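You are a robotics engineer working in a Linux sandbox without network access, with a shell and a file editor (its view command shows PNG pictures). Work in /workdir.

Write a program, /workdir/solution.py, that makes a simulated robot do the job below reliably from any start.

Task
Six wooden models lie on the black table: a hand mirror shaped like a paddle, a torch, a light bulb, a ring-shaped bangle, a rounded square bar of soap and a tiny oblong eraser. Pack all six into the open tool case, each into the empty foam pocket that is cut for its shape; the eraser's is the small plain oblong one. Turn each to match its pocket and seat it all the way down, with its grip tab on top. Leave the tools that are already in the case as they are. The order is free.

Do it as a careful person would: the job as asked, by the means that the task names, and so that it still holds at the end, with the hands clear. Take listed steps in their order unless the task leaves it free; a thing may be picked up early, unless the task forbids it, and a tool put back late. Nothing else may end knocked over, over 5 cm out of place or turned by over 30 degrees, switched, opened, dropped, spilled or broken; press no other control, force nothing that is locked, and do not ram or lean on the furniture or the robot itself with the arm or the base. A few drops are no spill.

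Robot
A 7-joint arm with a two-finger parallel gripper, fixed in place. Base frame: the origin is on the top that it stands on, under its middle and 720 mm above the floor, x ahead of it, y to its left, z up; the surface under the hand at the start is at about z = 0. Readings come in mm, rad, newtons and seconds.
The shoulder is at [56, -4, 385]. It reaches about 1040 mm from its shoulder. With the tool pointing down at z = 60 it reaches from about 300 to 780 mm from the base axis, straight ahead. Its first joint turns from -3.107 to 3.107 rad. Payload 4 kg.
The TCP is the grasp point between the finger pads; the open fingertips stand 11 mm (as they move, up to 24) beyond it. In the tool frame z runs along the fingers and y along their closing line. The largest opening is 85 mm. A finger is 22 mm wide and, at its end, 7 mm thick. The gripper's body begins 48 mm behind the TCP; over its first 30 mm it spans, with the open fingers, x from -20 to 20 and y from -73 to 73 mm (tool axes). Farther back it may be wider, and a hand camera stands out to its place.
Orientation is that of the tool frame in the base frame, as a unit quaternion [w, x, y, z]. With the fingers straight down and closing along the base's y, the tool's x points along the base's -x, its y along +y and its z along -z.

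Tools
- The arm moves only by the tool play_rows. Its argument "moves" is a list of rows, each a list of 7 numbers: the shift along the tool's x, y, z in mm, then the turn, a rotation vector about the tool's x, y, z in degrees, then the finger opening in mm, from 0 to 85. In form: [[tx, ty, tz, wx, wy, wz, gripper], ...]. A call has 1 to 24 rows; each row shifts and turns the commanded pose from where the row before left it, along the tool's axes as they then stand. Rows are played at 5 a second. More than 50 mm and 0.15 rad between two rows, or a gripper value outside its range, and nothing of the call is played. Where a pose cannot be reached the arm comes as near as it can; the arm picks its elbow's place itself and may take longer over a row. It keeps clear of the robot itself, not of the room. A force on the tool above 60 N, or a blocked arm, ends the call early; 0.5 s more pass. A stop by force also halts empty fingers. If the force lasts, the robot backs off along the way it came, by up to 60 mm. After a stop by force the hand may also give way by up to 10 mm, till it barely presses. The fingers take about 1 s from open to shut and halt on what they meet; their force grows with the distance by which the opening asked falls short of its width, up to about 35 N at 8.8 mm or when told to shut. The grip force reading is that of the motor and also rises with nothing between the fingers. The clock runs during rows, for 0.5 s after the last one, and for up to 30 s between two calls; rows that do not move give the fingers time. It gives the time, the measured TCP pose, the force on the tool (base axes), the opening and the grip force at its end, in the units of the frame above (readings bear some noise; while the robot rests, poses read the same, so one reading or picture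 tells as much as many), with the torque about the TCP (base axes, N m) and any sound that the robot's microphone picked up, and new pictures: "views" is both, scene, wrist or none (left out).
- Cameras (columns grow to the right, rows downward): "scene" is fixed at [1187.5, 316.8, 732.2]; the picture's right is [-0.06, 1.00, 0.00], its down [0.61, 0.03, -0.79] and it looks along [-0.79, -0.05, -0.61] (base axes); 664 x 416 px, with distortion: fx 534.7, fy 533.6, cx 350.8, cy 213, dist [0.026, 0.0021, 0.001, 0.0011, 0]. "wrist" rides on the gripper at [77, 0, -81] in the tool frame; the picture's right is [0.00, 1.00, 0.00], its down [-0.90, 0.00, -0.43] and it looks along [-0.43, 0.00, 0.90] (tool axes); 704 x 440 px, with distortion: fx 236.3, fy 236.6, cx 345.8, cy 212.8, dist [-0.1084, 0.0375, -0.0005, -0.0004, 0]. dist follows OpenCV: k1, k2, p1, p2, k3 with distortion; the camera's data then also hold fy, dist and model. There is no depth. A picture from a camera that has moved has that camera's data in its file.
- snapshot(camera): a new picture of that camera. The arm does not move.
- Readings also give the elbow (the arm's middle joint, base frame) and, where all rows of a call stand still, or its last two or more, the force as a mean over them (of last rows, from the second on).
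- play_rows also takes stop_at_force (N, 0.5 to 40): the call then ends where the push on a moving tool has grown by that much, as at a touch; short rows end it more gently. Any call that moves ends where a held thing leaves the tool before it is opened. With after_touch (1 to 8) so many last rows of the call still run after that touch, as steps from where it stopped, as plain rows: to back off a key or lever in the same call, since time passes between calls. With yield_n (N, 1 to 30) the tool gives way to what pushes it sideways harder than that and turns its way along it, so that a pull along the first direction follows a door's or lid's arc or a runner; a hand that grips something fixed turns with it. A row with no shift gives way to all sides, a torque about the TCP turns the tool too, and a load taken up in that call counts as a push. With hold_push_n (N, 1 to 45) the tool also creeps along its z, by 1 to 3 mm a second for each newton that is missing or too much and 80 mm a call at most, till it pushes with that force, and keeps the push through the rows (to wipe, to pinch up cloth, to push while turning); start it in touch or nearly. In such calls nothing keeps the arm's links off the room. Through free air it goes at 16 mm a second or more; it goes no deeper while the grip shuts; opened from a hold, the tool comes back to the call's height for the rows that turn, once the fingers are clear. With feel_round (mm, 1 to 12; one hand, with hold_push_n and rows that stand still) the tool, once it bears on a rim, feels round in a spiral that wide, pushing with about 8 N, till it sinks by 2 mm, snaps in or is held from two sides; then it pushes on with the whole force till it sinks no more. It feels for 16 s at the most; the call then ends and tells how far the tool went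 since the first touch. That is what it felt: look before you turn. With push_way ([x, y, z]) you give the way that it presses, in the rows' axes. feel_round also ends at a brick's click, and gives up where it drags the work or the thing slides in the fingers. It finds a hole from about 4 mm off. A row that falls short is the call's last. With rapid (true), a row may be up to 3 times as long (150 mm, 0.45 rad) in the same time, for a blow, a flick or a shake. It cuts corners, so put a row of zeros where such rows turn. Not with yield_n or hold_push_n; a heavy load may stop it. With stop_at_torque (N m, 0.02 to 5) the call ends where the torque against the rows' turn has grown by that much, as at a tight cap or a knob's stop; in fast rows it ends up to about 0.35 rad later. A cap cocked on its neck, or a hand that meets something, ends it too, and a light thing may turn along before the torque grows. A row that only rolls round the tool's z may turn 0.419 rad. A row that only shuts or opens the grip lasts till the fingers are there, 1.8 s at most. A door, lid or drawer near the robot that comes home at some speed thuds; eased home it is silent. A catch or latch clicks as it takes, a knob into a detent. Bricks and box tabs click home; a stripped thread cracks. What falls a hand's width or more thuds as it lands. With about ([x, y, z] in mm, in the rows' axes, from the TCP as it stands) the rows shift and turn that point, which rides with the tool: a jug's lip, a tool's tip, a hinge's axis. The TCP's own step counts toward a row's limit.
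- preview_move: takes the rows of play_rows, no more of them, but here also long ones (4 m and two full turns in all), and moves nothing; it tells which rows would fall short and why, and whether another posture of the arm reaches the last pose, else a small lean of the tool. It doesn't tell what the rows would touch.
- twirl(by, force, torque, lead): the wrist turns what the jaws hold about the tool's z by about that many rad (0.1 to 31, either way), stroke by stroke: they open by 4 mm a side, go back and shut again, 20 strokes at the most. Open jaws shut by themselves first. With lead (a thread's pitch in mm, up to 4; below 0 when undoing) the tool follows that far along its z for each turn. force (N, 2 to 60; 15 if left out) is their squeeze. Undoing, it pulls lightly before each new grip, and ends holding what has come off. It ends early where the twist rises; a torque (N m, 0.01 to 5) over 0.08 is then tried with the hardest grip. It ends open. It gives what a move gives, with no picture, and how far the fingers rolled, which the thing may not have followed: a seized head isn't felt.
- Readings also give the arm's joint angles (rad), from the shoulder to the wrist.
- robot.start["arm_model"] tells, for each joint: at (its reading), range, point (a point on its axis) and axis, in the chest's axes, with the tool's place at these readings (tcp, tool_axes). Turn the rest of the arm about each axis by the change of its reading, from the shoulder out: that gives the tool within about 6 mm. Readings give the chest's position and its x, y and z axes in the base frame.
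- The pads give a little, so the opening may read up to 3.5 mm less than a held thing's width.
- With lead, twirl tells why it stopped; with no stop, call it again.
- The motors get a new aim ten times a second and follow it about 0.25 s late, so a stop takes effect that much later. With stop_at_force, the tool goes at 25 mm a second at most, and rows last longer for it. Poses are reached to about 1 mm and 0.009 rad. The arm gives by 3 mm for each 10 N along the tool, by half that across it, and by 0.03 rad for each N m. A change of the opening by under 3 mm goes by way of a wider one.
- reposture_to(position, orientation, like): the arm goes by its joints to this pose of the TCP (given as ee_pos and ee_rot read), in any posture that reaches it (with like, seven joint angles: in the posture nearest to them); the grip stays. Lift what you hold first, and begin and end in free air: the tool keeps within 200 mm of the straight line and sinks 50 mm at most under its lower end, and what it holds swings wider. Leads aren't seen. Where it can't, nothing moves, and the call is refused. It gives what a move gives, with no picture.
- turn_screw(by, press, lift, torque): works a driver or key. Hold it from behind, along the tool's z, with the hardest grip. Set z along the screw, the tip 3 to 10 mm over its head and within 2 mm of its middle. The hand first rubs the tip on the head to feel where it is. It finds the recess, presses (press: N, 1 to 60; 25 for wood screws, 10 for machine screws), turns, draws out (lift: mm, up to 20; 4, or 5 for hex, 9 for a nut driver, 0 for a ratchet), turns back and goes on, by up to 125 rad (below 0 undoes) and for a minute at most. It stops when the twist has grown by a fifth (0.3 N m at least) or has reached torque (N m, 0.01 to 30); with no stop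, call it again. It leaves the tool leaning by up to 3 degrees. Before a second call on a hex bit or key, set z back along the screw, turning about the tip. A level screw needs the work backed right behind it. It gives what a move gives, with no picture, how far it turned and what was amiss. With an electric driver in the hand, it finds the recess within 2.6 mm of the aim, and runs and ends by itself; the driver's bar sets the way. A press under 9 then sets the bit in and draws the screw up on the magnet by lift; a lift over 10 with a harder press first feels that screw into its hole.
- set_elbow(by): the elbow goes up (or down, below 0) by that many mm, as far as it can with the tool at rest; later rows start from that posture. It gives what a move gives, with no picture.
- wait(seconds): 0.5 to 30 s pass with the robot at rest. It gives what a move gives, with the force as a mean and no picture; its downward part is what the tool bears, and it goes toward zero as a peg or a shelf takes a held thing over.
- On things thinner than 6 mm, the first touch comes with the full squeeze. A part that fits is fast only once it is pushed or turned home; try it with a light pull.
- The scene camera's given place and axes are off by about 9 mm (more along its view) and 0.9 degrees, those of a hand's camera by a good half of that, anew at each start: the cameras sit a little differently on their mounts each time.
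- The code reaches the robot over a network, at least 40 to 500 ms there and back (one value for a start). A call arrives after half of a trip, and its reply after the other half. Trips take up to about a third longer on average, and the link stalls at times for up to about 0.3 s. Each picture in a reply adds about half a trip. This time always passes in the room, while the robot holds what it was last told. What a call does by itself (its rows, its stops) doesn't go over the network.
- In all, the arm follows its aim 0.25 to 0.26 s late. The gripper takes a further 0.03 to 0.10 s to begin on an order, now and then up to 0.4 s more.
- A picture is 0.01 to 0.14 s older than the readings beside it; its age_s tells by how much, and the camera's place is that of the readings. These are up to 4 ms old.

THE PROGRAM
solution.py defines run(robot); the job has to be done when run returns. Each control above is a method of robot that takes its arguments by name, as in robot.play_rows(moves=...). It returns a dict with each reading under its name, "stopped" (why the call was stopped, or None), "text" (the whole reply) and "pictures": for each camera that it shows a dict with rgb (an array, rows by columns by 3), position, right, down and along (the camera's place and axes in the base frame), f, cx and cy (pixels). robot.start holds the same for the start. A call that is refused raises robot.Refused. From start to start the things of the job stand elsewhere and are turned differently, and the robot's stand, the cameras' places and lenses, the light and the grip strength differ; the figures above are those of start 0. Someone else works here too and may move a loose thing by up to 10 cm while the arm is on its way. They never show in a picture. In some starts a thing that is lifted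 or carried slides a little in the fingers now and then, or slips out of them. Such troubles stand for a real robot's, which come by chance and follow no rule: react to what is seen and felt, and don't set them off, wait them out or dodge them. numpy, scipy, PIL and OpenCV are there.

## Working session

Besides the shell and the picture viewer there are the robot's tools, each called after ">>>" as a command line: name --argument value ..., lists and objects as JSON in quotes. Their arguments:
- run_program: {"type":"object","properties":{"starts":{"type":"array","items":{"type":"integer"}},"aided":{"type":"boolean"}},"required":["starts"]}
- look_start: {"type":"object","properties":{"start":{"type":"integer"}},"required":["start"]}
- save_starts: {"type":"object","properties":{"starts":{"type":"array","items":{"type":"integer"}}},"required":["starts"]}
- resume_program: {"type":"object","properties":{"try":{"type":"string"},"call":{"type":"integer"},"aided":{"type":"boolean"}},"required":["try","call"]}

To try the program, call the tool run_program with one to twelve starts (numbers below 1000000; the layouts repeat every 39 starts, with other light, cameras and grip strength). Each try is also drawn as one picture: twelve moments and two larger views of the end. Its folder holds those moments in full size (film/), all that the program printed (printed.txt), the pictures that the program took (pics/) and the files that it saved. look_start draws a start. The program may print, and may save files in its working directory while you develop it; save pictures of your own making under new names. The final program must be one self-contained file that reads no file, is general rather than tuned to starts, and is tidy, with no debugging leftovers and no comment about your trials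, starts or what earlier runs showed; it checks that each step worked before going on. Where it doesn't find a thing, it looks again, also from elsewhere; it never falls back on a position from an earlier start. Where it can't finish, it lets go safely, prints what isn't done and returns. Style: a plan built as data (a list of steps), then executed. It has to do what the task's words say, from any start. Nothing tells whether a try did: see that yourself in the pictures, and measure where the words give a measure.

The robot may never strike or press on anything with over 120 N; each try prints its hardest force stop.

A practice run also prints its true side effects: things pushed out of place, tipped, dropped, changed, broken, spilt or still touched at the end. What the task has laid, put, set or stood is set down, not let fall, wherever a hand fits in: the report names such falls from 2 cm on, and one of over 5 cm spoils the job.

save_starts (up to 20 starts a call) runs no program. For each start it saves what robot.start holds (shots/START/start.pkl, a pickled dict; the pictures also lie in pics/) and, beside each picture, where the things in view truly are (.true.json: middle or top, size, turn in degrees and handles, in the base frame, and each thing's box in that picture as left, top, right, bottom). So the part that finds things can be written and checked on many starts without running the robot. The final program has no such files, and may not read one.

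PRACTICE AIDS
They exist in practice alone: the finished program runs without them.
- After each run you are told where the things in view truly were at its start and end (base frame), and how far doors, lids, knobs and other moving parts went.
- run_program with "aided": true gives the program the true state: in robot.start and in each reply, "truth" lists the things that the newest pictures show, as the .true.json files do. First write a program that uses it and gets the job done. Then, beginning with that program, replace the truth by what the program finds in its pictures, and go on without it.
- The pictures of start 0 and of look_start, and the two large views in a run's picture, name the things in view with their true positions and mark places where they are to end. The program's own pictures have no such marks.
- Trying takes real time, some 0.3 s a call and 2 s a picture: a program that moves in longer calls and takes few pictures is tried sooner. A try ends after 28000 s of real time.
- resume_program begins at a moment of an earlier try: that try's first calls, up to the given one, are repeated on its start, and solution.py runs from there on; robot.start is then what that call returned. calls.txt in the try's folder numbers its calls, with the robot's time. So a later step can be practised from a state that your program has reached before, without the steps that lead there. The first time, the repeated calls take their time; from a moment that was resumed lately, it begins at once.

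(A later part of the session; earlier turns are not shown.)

```bash
cd /workdir; sed -n 1,520p solution.py
```

```text
"""Pack six wooden models into the foam pockets of a tool case.

Lengths are in mm and angles in rad. A pose is a 4 x 4 matrix. The case's frame has its origin
on the table below the foam, x along the hinge and y from the lid towards the latches.
"""
import itertools
from contextlib import suppress
from copy import copy
from dataclasses import dataclass, replace
from functools import cache, cached_property, partial

import cv2
import numpy as np
from numpy.linalg import inv as inverse
from scipy.sparse.csgraph import dijkstra
from scipy.spatial import ConvexHull
from scipy.spatial.transform import Rotation


class Setback(Exception):
    """A step did not work."""


class DeadEnd(Setback):
    """A step cannot work as things stand."""


# ---------------------------------------------------------------------------------- geometry

def pose(shift=(0, 0, 0), turn=(0, 0, 0)):
    """The pose with this origin and this rotation vector or matrix."""
    result = np.eye(4)
    result[:3, :3] = turn if np.ndim(turn) == 2 else cv2.Rodrigues(np.array(turn, float))[0]
    result[:3, 3] = shift
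    return result


def flat_pose(x, y, yaw, z=0.0):
    return pose((x, y, z), (0, 0, yaw))


def apply(frame, points):
    return np.asarray(points, float) @ frame[:3, :3].T + frame[:3, 3]


def carry(frames, points):
    """The same points in each of many frames."""
    return points @ frames[:, :3, :3].transpose(0, 2, 1) + frames[:, None, :3, 3]


def shifted(frame, shift):
    return pose(shift) @ frame


def raised(frame, height):
    return shifted(frame, (0, 0, height))


def turned_about(point, turn):
    """The motion that turns by this rotation vector about a point."""
    return pose(point, turn) @ pose(-np.asarray(point))


def turn_vector(matrix):
    return Rotation.from_matrix(matrix[..., :3, :3]).as_rotvec()


def turn_onto(a, b):
    """The rotation vector that takes one direction to another."""
    return Rotation.align_vectors([b], [a])[0].as_rotvec()


def yaw_of(frame):
    return np.arctan2(frame[1, 0], frame[0, 0])


def tilt_of(frame):
    return np.arccos(np.clip(frame[2, 2], -1, 1))


def length(vectors):
    return np.linalg.norm(vectors, axis=-1)


def unit(vectors):
    vectors = np.asarray(vectors, float)
    return vectors / np.maximum(length(vectors), 1e-9)[..., None]


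def difference(a, b):
    """Distance and angle between two poses."""
    return length(a[:3, 3] - b[:3, 3]), length(turn_vector(inverse(a) @ b))


def box_distance(points, low, high):
    """Signed distance from an axis-aligned box."""
    outside = np.array([np.maximum(low[k] - points[..., k], points[..., k] - high[k]) for k in range(3)])
    return np.sqrt((np.maximum(outside, 0) ** 2).sum(0)) + np.minimum(outside.max(0), 0)


def rod_distance(points, a, b, radius):
    a, along = np.asarray(a, float), np.subtract(b, a)
    share = np.clip((points - a) @ along / (along @ along), 0, 1)
    return length(points - a - share[..., None] * along) - radius


TOOL_DOWN = pose(turn=(0, np.pi, 0))


# ------------------------------------------------------------- shapes of the models and foam

def arc(x, y, radii, first=0, last=360, count=25):
    angles = np.radians(np.linspace(first, last, count))
    return np.column_stack([np.cos(angles), np.sin(angles)]) * radii + (x, y)


def oblong(x0, x1, y0, y1, radius):
    """A rectangle with round corners, anticlockwise."""
    x0, x1, y0, y1 = x0 + radius, x1 - radius, y0 + radius, y1 - radius
    corners = [(x1, y1), (x0, y1), (x0, y0), (x1, y0)]
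    return np.vstack([arc(x, y, radius, 90 * k, 90 * k + 90, 5) for k, (x, y) in enumerate(corners)])


def both_sides(half):
    """An outline from its half with positive y, listed towards negative x."""
    half = np.array(half, float)
    return np.vstack([half, half[::-1] * (1, -1)])


def prism(outline, *heights):
    return np.array([(x, y, z) for z in heights for x, y in outline], float)


def block(low, high):
    return np.array(list(itertools.product(*zip(low, high))), float)


def slab(x0, x1, half_width, radius, height, bevel):
    """A plate with round corners, its edges bevelled by this inset and rise."""
    inset, rise = bevel
    inner = oblong(x0 + inset, x1 - inset, inset - half_width, half_width - inset, radius - inset)
    outer = oblong(x0, x1, -half_width, half_width, radius)
    return np.vstack([prism(outer, rise, height - rise), prism(inner, 0, height)])


def turned(*profile):
    """A solid round the x axis, from pairs of x and radius."""
    return np.array([(x, y, z) for x, radius in profile for y, z in arc(0, 0, radius)[:-1]])


@dataclass(eq=False)
class Shape:
    """A model, standing on z = 0 with its tab up and along x."""
    name: str
    body: list                  # convex parts, as their corners
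    tab: np.ndarray             # pose of the middle of the tab's top
    tab_size: tuple             # length, thickness, height
    centre: tuple               # of its weight
    pinches: list               # middle, direction and width of each place where the body can be gripped
    pocket: np.ndarray          # outline of its pocket
    seat: np.ndarray            # its pose in the case when packed
    symmetry: int = 1           # in how many turns it fits the pocket
    axle: np.ndarray = None     # frame whose x is the axis on which it can roll
    rolls: tuple = ()           # turns about that axis at which it comes to rest, at last on its tab

    @cached_property
    def parts(self):
        long, thick, high = self.tab_size
        return [*self.body, apply(self.tab, block((-long / 2, -thick / 2, -high), (long / 2, thick / 2, 0)))]

    @cached_property
    def corners(self):
        return np.vstack(self.parts)

    @cached_property
    def radius(self):
        return length(self.corners - self.centre).max()

    @cached_property
    def boxes(self):
        """A few boxes that hold all of it."""
        parts = self.parts if len(self.body) < 5 else [np.vstack(self.body), self.parts[-1]]
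        return [(part.min(0), part.max(0)) for part in parts]

    @cached_property
    def cloud(self):
        """Points spread through its boxes."""
        return np.array([point for low, high in self.boxes for point in itertools.product(
            *(np.linspace(a, b, 2 + int((b - a) / 30)) for a, b in zip(low, high)))])

    @cached_property
    def seats(self):
        return [self.seat @ flat_pose(0, 0, 2 * np.pi * k / self.symmetry) for k in range(self.symmetry)]

    def on_table(self, turn):
        """Its pose when it is turned like this and touches the table, its centre over the origin."""
        frame = pose(turn=turn)
        x, y, _ = apply(frame, self.centre)
        return shifted(frame, (-x, -y, -apply(frame, self.corners)[:, 2].min()))

    @cached_property
    def rests(self):
        """The poses in which it can lie on the table, upright first."""
        if self.axle is not None:
            turns = [side * roll * self.axle[:3, 0] for roll in self.rolls for side in (1, -1)]
        else:
            planes = ConvexHull(self.corners - self.centre).equations
            normals, heights = planes[:, :3], -planes[:, 3]
            stable = (((normals * heights[:, None]) @ normals.T - heights).max(1) < 0.01) & (heights < 60)
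            downs = [(0, 0, -1)]
            for down in normals[stable][np.argsort(heights[stable])]:
                if np.dot(downs, down).max() < 0.9:
                    downs.append(down)
            turns = sorted((turn_onto(down, downs[0]) for down in downs[1:]), key=length)
        return [flat_pose(-self.centre[0], -self.centre[1], 0), *map(self.on_table, turns)]

    def at_rest(self, frame):
        """A tipped model's pose, set right on the table if it all but lies on a face or on its tab."""
        ups = [frame[:3, :3] @ rest[2, :3] for rest in self.rests[1 if self.axle is None else -2:]]
        turn, (x, y, z) = turn_onto(max(ups, key=lambda up: up[2]), (0, 0, 1)), apply(frame, self.centre)
        resting = shifted(self.on_table((pose(turn=turn) @ frame)[:3, :3]), (x, y, 0))
        return resting if length(turn) < 0.15 and abs(apply(resting, self.centre)[2] - z) < 3.5 else frame

    @cached_property
    def tilts(self):
        """The poses on an edge from which it settles upright by itself, the flattest first."""
        def height(turn):
            return apply(self.on_table(turn), self.centre)[2]

        turns = [tilt * axis for tilt in (0.25, 0.5, 0.75, 0.9, 1.1) for axis in prism(arc(0, 0, 1, 0, 270, 4), 0)]
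        return [self.on_table(turn) for turn in turns if self.axle is None
                and height(turn) < min(self.centre[2] + 35, height(turn + 0.15 * unit(turn)) - 0.3)]

    def distance(self, points):
        """Distance from its boxes."""
        return np.min([box_distance(points, *box) for box in self.boxes], axis=0)

    @cached_property
    def planes(self):
        return [np.unique(ConvexHull(part).equations.round(4), axis=0).T for part in self.parts]

    def close_distance(self, points):
        """Distance from the planes of its faces."""
        return np.min([(points @ faces[:3] + faces[3]).max(-1) for faces in self.planes], axis=0)


def pinches_round(axle, x, width):
    return [(apply(axle, (x, 0, 0)), axle[:3, 1:3] @ way, width) for way in arc(0, 0, 1, 0, 170, 18)]


def mirror_shape():
    body = [slab(-10.6, 129.7, 52.1, 18.4, 13, (1.8, 2.1)), slab(-129.8, 0, 9.2, 5, 12.7, (1.8, 2.1))]
    pocket = both_sides([*arc(112, 34, 21, 0, 90, 6), *arc(8, 34, 21, 90, 180, 6), (-13, 12),
                         *arc(-125, 4, 8, 90, 180, 4)])
    pinches = [((-32, 0, 6.4), (0, 1, 0), 18.4), *(((43, y, 6.5), (0, 0, 1), 13) for y in (-43, 43))]
    return Shape("mirror", body, tab=pose((42.8, 0, 35.4)), tab_size=(44, 7, 19.7), centre=(43, 0, 7),
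                 pinches=pinches, pocket=pocket, seat=flat_pose(-6, -96.8, 0, 189))


def torch_shape():
    axle = pose((0, 0, 22.7), (0, -0.065, 0))
    body = [apply(axle, turned((x, radius), (98.8, radius)))
            for x, radius in ((-97.6, 15.5), (50.1, 19.2), (63.7, 22.9), (77.5, 26.5))]
    pocket = both_sides([(102, 29.4), (73, 29.4), (43, 19.8), (-102, 19.8)])
    return Shape("torch", body, tab=axle @ pose((-11.1, 0, 33.8)), tab_size=(49.6, 7, 20), centre=(18, 0, 24),
                 pinches=pinches_round(axle, 31, 33), pocket=pocket, seat=flat_pose(142, 155.6, np.pi, 173),
                 axle=axle, rolls=(0.35, 1.4, 2.05))


def bulb_shape():
    axle = pose((-16.4, 0, 27.9), (0, 0.266, 0))
    body = [turned(*arc(0, 0, 28, 180, 60, 10), (25.1, 17.5)), turned((25.1, 17.5), (37.6, 12.8)),
            turned((37.6, 12.8), (55.2, 12.4), (61.7, 4))]
    pocket = both_sides([(47.5, 13), (44, 15.5), (20, 16.5), (12, 20), *arc(-17, 0, 31, 55, 180, 10)])
    return Shape("bulb", [apply(axle, part) for part in body], tab=pose((-4.3, 0, 72.5), (0, 0.231, 0)),
                 tab_size=(26, 7.5, 20), centre=(-9, 0, 27), pinches=pinches_round(axle, 0, 56), pocket=pocket,
                 seat=flat_pose(71, 79, np.radians(-128), 165), axle=axle, rolls=(0.5, 1, 1.5, 2))


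def bangle_shape():
    outer, inner = arc(0.2, 1.7, (33.9, 37.9)), arc(0.2, 1.7, (25.6, 29))
    body = [prism([*outer[k:k + 2], *inner[k:k + 2]], 0, 11.6) for k in range(len(outer) - 1)]
    body.append(prism(oblong(-13.8, 13.8, -39.3, -29, 3), 0, 11.6))
    pocket = np.array([*arc(0, 1.5, (36.7, 41), -62, 242), (-17, -39), (-13, -42.5), (13, -42.5), (17, -39)])
    pinches = [((*(a + b) / 2, 5.8), unit((*(a - b), 0)), length(a - b))
               for a, b in [(outer[0], outer[12]), *zip(outer[:13:3], inner[:13:3])]]
    return Shape("bangle", body, tab=pose((0, -32.4, 31)), tab_size=(11.5, 7.3, 18.7), centre=(0, -2, 7),
                 pinches=pinches, pocket=pocket, seat=flat_pose(-14, -2.1, np.radians(60), 191))


def soap_shape():
    return Shape("soap", [slab(-30.8, 30.8, 30.8, 17, 21.6, (4, 5.5))], tab=pose((0, 0, 38.8)),
                 tab_size=(35.6, 7, 19.9), centre=(0, 0, 12),
                 pinches=[((0, 0, 10.8), way, 61.6) for way in ((1, 0, 0), (0, 1, 0))],
                 pocket=oblong(-34, 34, -34, 34, 21), seat=flat_pose(80, -0.9, 0, 185), symmetry=4)


def eraser_shape():
    return Shape("eraser", [slab(-12.1, 12.1, 20, 4.7, 9.8, (2.5, 2.1))], tab=pose((0, 0, 30.9)),
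                 tab_size=(22, 5.3, 21.1), centre=(0, 0, 8),
                 pinches=[((0, 0, 5), (1, 0, 0), 24.2), ((0, 0, 5), (0, 1, 0), 40)],
                 pocket=oblong(-20, 20, -31.7, 31.7, 8), seat=flat_pose(-96, -46.9, 0, 193), symmetry=2)


SHAPES = [bulb_shape(), torch_shape(), mirror_shape(), soap_shape(), bangle_shape(), eraser_shape()]
FOAM_TOP = 209
FOAM = oblong(-314.5, 340.5, -221, 254, 1)
OTHER_POCKETS = [
    oblong(-235, -137.3, -137.6, -120.1, 4),
    oblong(-118.8, -40.4, -136.2, -120.5, 4),
    np.array([(-194.4, -5.6), (-64.8, -5.6), (-64.8, 37.4), (-96, 37.4), (-96, 54.6), (-163.2, 54.6),
              (-163.2, 37.4), (-194.4, 37.4)]),
    np.array([*arc(146.2, 105.3, 23.2, -57, 237, 15), *arc(146.2, -35, 24.5, 121, 243, 8), (140.5, -53),
              (140.5, -32), (151.9, -32), (151.9, -53), *arc(146.2, -35, 24.5, -63, 59, 8)]),
]
PACKED_TOOLS = [
    oblong(-241, -146, -74, -12, 5),
    oblong(-117, -15, 135, 175, 1),
    np.array([(-228, 148), (-117, 142), (-117, 168), (-228, 162)]),
    np.array([*arc(-211, 80.5, 32.5, 30, 330, 15), *arc(-12, 82.5, 34, 208, 335, 8), (-18, 69), (-26, 82.5),
              (-18, 96), *arc(-12, 82.5, 34, 25, 152, 8)]),
    np.array([(186.5, 116), (186.5, -85), (177, -105), (144, -103), (149, -121), (171, -133), (203, -138),
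              (251, -136), (251, -101), (212, -107), (212, 116)]),
    np.array([(237, 100), (237, -40), (246, -66), (257, -40), (257, 100)]),
]


def pocket_outline(shape):
    return apply(shape.seat, prism(shape.pocket, 0))[:, :2]


# ------------------------------------------------------------------------------------ vision

GOOD_FIT = 0.55                 # the score from which a fit is believed
SURE_FIT = 0.72                 # the score from which no better one is looked for
SLIDING = (8, 8, 0.5, 0.003, 0.003, 0.2)    # how far a pose may be off, along and about x, y and z
ANY_WAY = (6, 6, 6, 0.2, 0.2, 0.2)
# How a model may lie: on its base, between the case and its trestle, on any face, on other things.
UPRIGHT, PINNED, TIPPED, ASKEW = range(4)


def tool_pose(reading):
    return pose(reading["ee_pos"], Rotation.from_quat(np.roll(reading["ee_rot"], -1)).as_matrix())


def picture_pose(picture):
    axes = np.column_stack([picture["right"], picture["down"], picture["along"]])
    return pose(picture["position"], Rotation.from_matrix(axes).as_matrix())


def sample(image, pixels):
    """Interpolated values at a 2-D array of pixel places."""
    return cv2.remap(image, pixels.astype(np.float32), None, cv2.INTER_LINEAR,
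                     borderMode=cv2.BORDER_REPLICATE)


def disc(radius):
    return cv2.getStructuringElement(cv2.MORPH_ELLIPSE, (2 * radius + 1,) * 2)


def fill(image, outline, value=1):
    cv2.fillPoly(image, [np.round(np.reshape(outline, (-1, 2)) * 16).astype(np.int32)], value, shift=4)


def hull(points):
    """Indices of the convex hull, anticlockwise as a picture shows it."""
    return cv2.convexHull(np.float32(points), clockwise=True, returnPoints=False)[:, 0]


def ramp(values, low, high):
    return np.clip((values - low) / (high - low), 0, 1)


def fingertip(gap):
    """How far the fingertips stand beyond the TCP."""
    return np.interp(gap, (0, 20, 40, 60, 85), (24, 23.7, 22, 18.6, 11))


def hand_parts(gap):
    """The parts of the hand that its own camera sees, in the tool's frame."""
    tip, inner = fingertip(gap), gap / 2
    link = np.vstack([block((-14, inner, tip - 56), (14, inner + 27, tip - 49)),
                      block((-18, 0, -80), (18, 64, -66))])
    finger = [block((-11, inner, tip - 41), (11, inner + 8, tip)),
              block((-13, inner, tip - 52), (13, inner + 15, tip - 40)), link]
    return finger + [part * (1, -1, 1) for part in finger] + [block((-22, -30, -90), (22, 30, -47))]


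@dataclass
class Camera:
    """What is learnt about a camera: where it sits on its carrier, and its colour cast."""
    mount: np.ndarray
    blue_gain: float = 1.03


class View:
    """One picture, and the pose of what carries its camera."""

    def __init__(self, picture, camera, carrier, gap=None):
        self.rgb = np.asarray(picture["rgb"], np.float32)
        self.camera, self.carrier, self.gap = camera, carrier, gap
        self.focal = np.array([picture["f"], picture.get("fy", picture["f"])])
        self.centre = np.array([picture["cx"], picture["cy"]])
        self.lens = picture.get("dist", np.zeros(5))
        self.develop()

    @property
    def eye(self):
        return self.carrier @ self.camera.mount

    def develop(self):
        """Works out the maps of wood, of what may be wood, of shade and of what the hand leaves free."""
        red, blue = self.rgb[..., 0], self.rgb[..., 2]
        warm = ramp(red - self.camera.blue_gain * blue, 5, 40)
        # Overexposed wood is as white as glare, but it ends sharply where glare fades out.
        crisp = ramp(cv2.morphologyEx(red, cv2.MORPH_GRADIENT, disc(2)), 120, 165)
        pale = ramp(red, 90, 250) * cv2.GaussianBlur(cv2.dilate(crisp, disc(3)), (0, 0), 1.5)
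        self.wood = np.dstack([warm, np.maximum(warm, pale)]).astype(np.float32)
        self.solid = np.maximum(warm, ramp(red, 170, 230)).astype(np.float32)
        self.shade = -2.5 * np.log(cv2.GaussianBlur(blue + self.rgb[..., 1], (0, 0), 0.6) + 30)
        self.free = np.pad(np.ones_like(red, bool)[5:-5, 5:-5], 5)
        if self.gap is not None:
            self.free &= ~self.cover(hand_parts(self.gap), self.carrier)

    def cover(self, parts, frame):
        """The pixels that convex parts take up, with a small border."""
        covered = np.zeros(self.rgb.shape[:2], np.uint8)
        for part in parts:
            local = apply(inverse(self.eye) @ frame, part)
            if local[:, 2].min() > 5:
                fill(covered, self.pixels(along_outline(local[hull(local[:, :2] / local[:, 2:])], 3)[0]))
        return cv2.dilate(covered, disc(4)) > 0

    def cover_foam(self, outlines, room):
        """The pixels that outlines on the foam take up."""
        covered = np.zeros(self.free.shape, np.uint8)
        for outline in outlines if self.eye[2, 3] > FOAM_TOP else ():
            local = apply(inverse(self.eye) @ room.case, along_outline(prism(outline, FOAM_TOP), 5)[0])
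            if local[:, 2].max() > 5:
                fill(covered, self.pixels(local[local[:, 2] > 5]))
        return covered

    def clear_of(self, room):
        """The same view without the room's wooden things, and with what outshines the foam taken for wood."""
        view = copy(self)
        view.free = self.free & (cv2.dilate(self.cover_foam(PACKED_TOOLS, room), disc(4)) == 0)
        for shape, frame in room.models.items():
            view.free &= ~self.cover(shape.parts, frame)
        foam, red = self.cover_foam([FOAM], room) > 0, self.rgb[..., 0]
        if (foam & view.free).any():
            bright = foam * ramp(red, min(np.median(red[foam & view.free]) + 30, 200), 250)
            view.wood = np.float32(np.dstack([self.wood, np.maximum(self.wood[..., 0], bright)]))
        return view

    def pixels(self, local):
        """Pixel places of points in the camera's frame."""
        flat = local[..., :2] / np.maximum(local[..., 2:], 1)
        flat = flat / np.maximum(length(flat) / 2.2, 1)[..., None]
        x, y = flat[..., 0], flat[..., 1]
        k1, k2, p1, p2, k3 = self.lens
        r = x * x + y * y
        scale = 1 + r * (k1 + r * (k2 + r * k3)) + 2 * (p1 * y + p2 * x)
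        return np.stack([x * scale + p2 * r, y * scale + p1 * r], -1) * self.focal + self.centre

    def project(self, points):
        return self.pixels(apply(inverse(self.eye), points))

    def shows(self, points, room=None):
        """Which points are in the picture, and hidden by neither the hand nor the room."""
        local = apply(inverse(self.eye), points)
        limit = np.array(self.free.shape[::-1]) - 1
        place = np.clip(np.round(self.pixels(local)), 0, limit).astype(int)
        seen = (self.free[place[..., 1], place[..., 0]] > 0) & (local[..., 2] > 20)
        return seen & ~room.hides(self.eye[:3, 3], points) if room else seen


def along_outline(corners, step, drawn=None):
    """Evenly spaced points on a closed outline, with its direction at each."""
    sides = np.roll(corners, -1, 0) - corners
    spans = length(sides if drawn is None else np.roll(drawn, -1, 0) - drawn) + 1e-9
    ends = np.cumsum(spans)
    places = np.arange(step / 2, ends[-1], step)
    side = np.searchsorted(ends, places)
    share = 1 - (ends[side] - places) / spans[side]
    return corners[side] + share[:, None] * sides[side], unit(sides[side])


def foam_edges(outlines, layer):
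    rims = [along_outline(prism(outline, FOAM_TOP - 1), 5) for outline in outlines]
    return (*map(np.vstack, zip(*rims)), layer)


def shape_edges(shape, view, frame):
    """Points on the silhouette of the model's body, on that of its tab, and round the tab's shaded faces."""
    eye = apply(inverse(frame), view.eye[:3, 3])
    to_eye = inverse(view.eye) @ frame

    def drawn(points):
        local = apply(to_eye, points)
        return np.clip(local[:, :2] / np.maximum(local[:, 2:], 10), -2.5, 2.5) * view.focal

    extent = drawn(shape.corners)
    origin, size = extent.min(0) - 4, np.ptp(extent, axis=0) + 9
    step = max(1.5, size.max() / 50)
    mask, rims = np.zeros(size[::-1].astype(int), np.uint8), []
    for part in shape.parts:
        flat = drawn(part)
        rim = hull(flat)
        fill(mask, flat[rim] - origin)
        rims.append(along_outline(part[rim], step, flat[rim]))
    points, directions = map(np.vstack, zip(*rims))
    flat = drawn(points)
    beyond = flat + 1.8 * unit(drawn(points + 0.1 * directions) - flat)[:, ::-1] * (-1, 1) - origin
    column, row = np.clip(np.round(beyond), 0, size - 1).astype(int).T
    outer, on_tab = mask[row, column] == 0, np.arange(len(points))[::-1] < len(rims[-1][0])
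    edges = [(points[which], directions[which], "wood") for which in (outer & ~on_tab, outer & on_tab)]
    foot, top = shape.parts[-1][[(0, 4, 6, 2) * 2, (1, 5, 7, 3) * 2], :]
    faces = [np.float32(drawn([foot[k], foot[k + 1], top[k + 1], top[k]])) for k in range(4)]
    facing = [-cv2.contourArea(face, oriented=True) > 1.1 * cv2.arcLength(face, True) for face in faces]
    if any(facing) and apply(inverse(shape.tab), eye)[2] > -shape.tab_size[2]:
```

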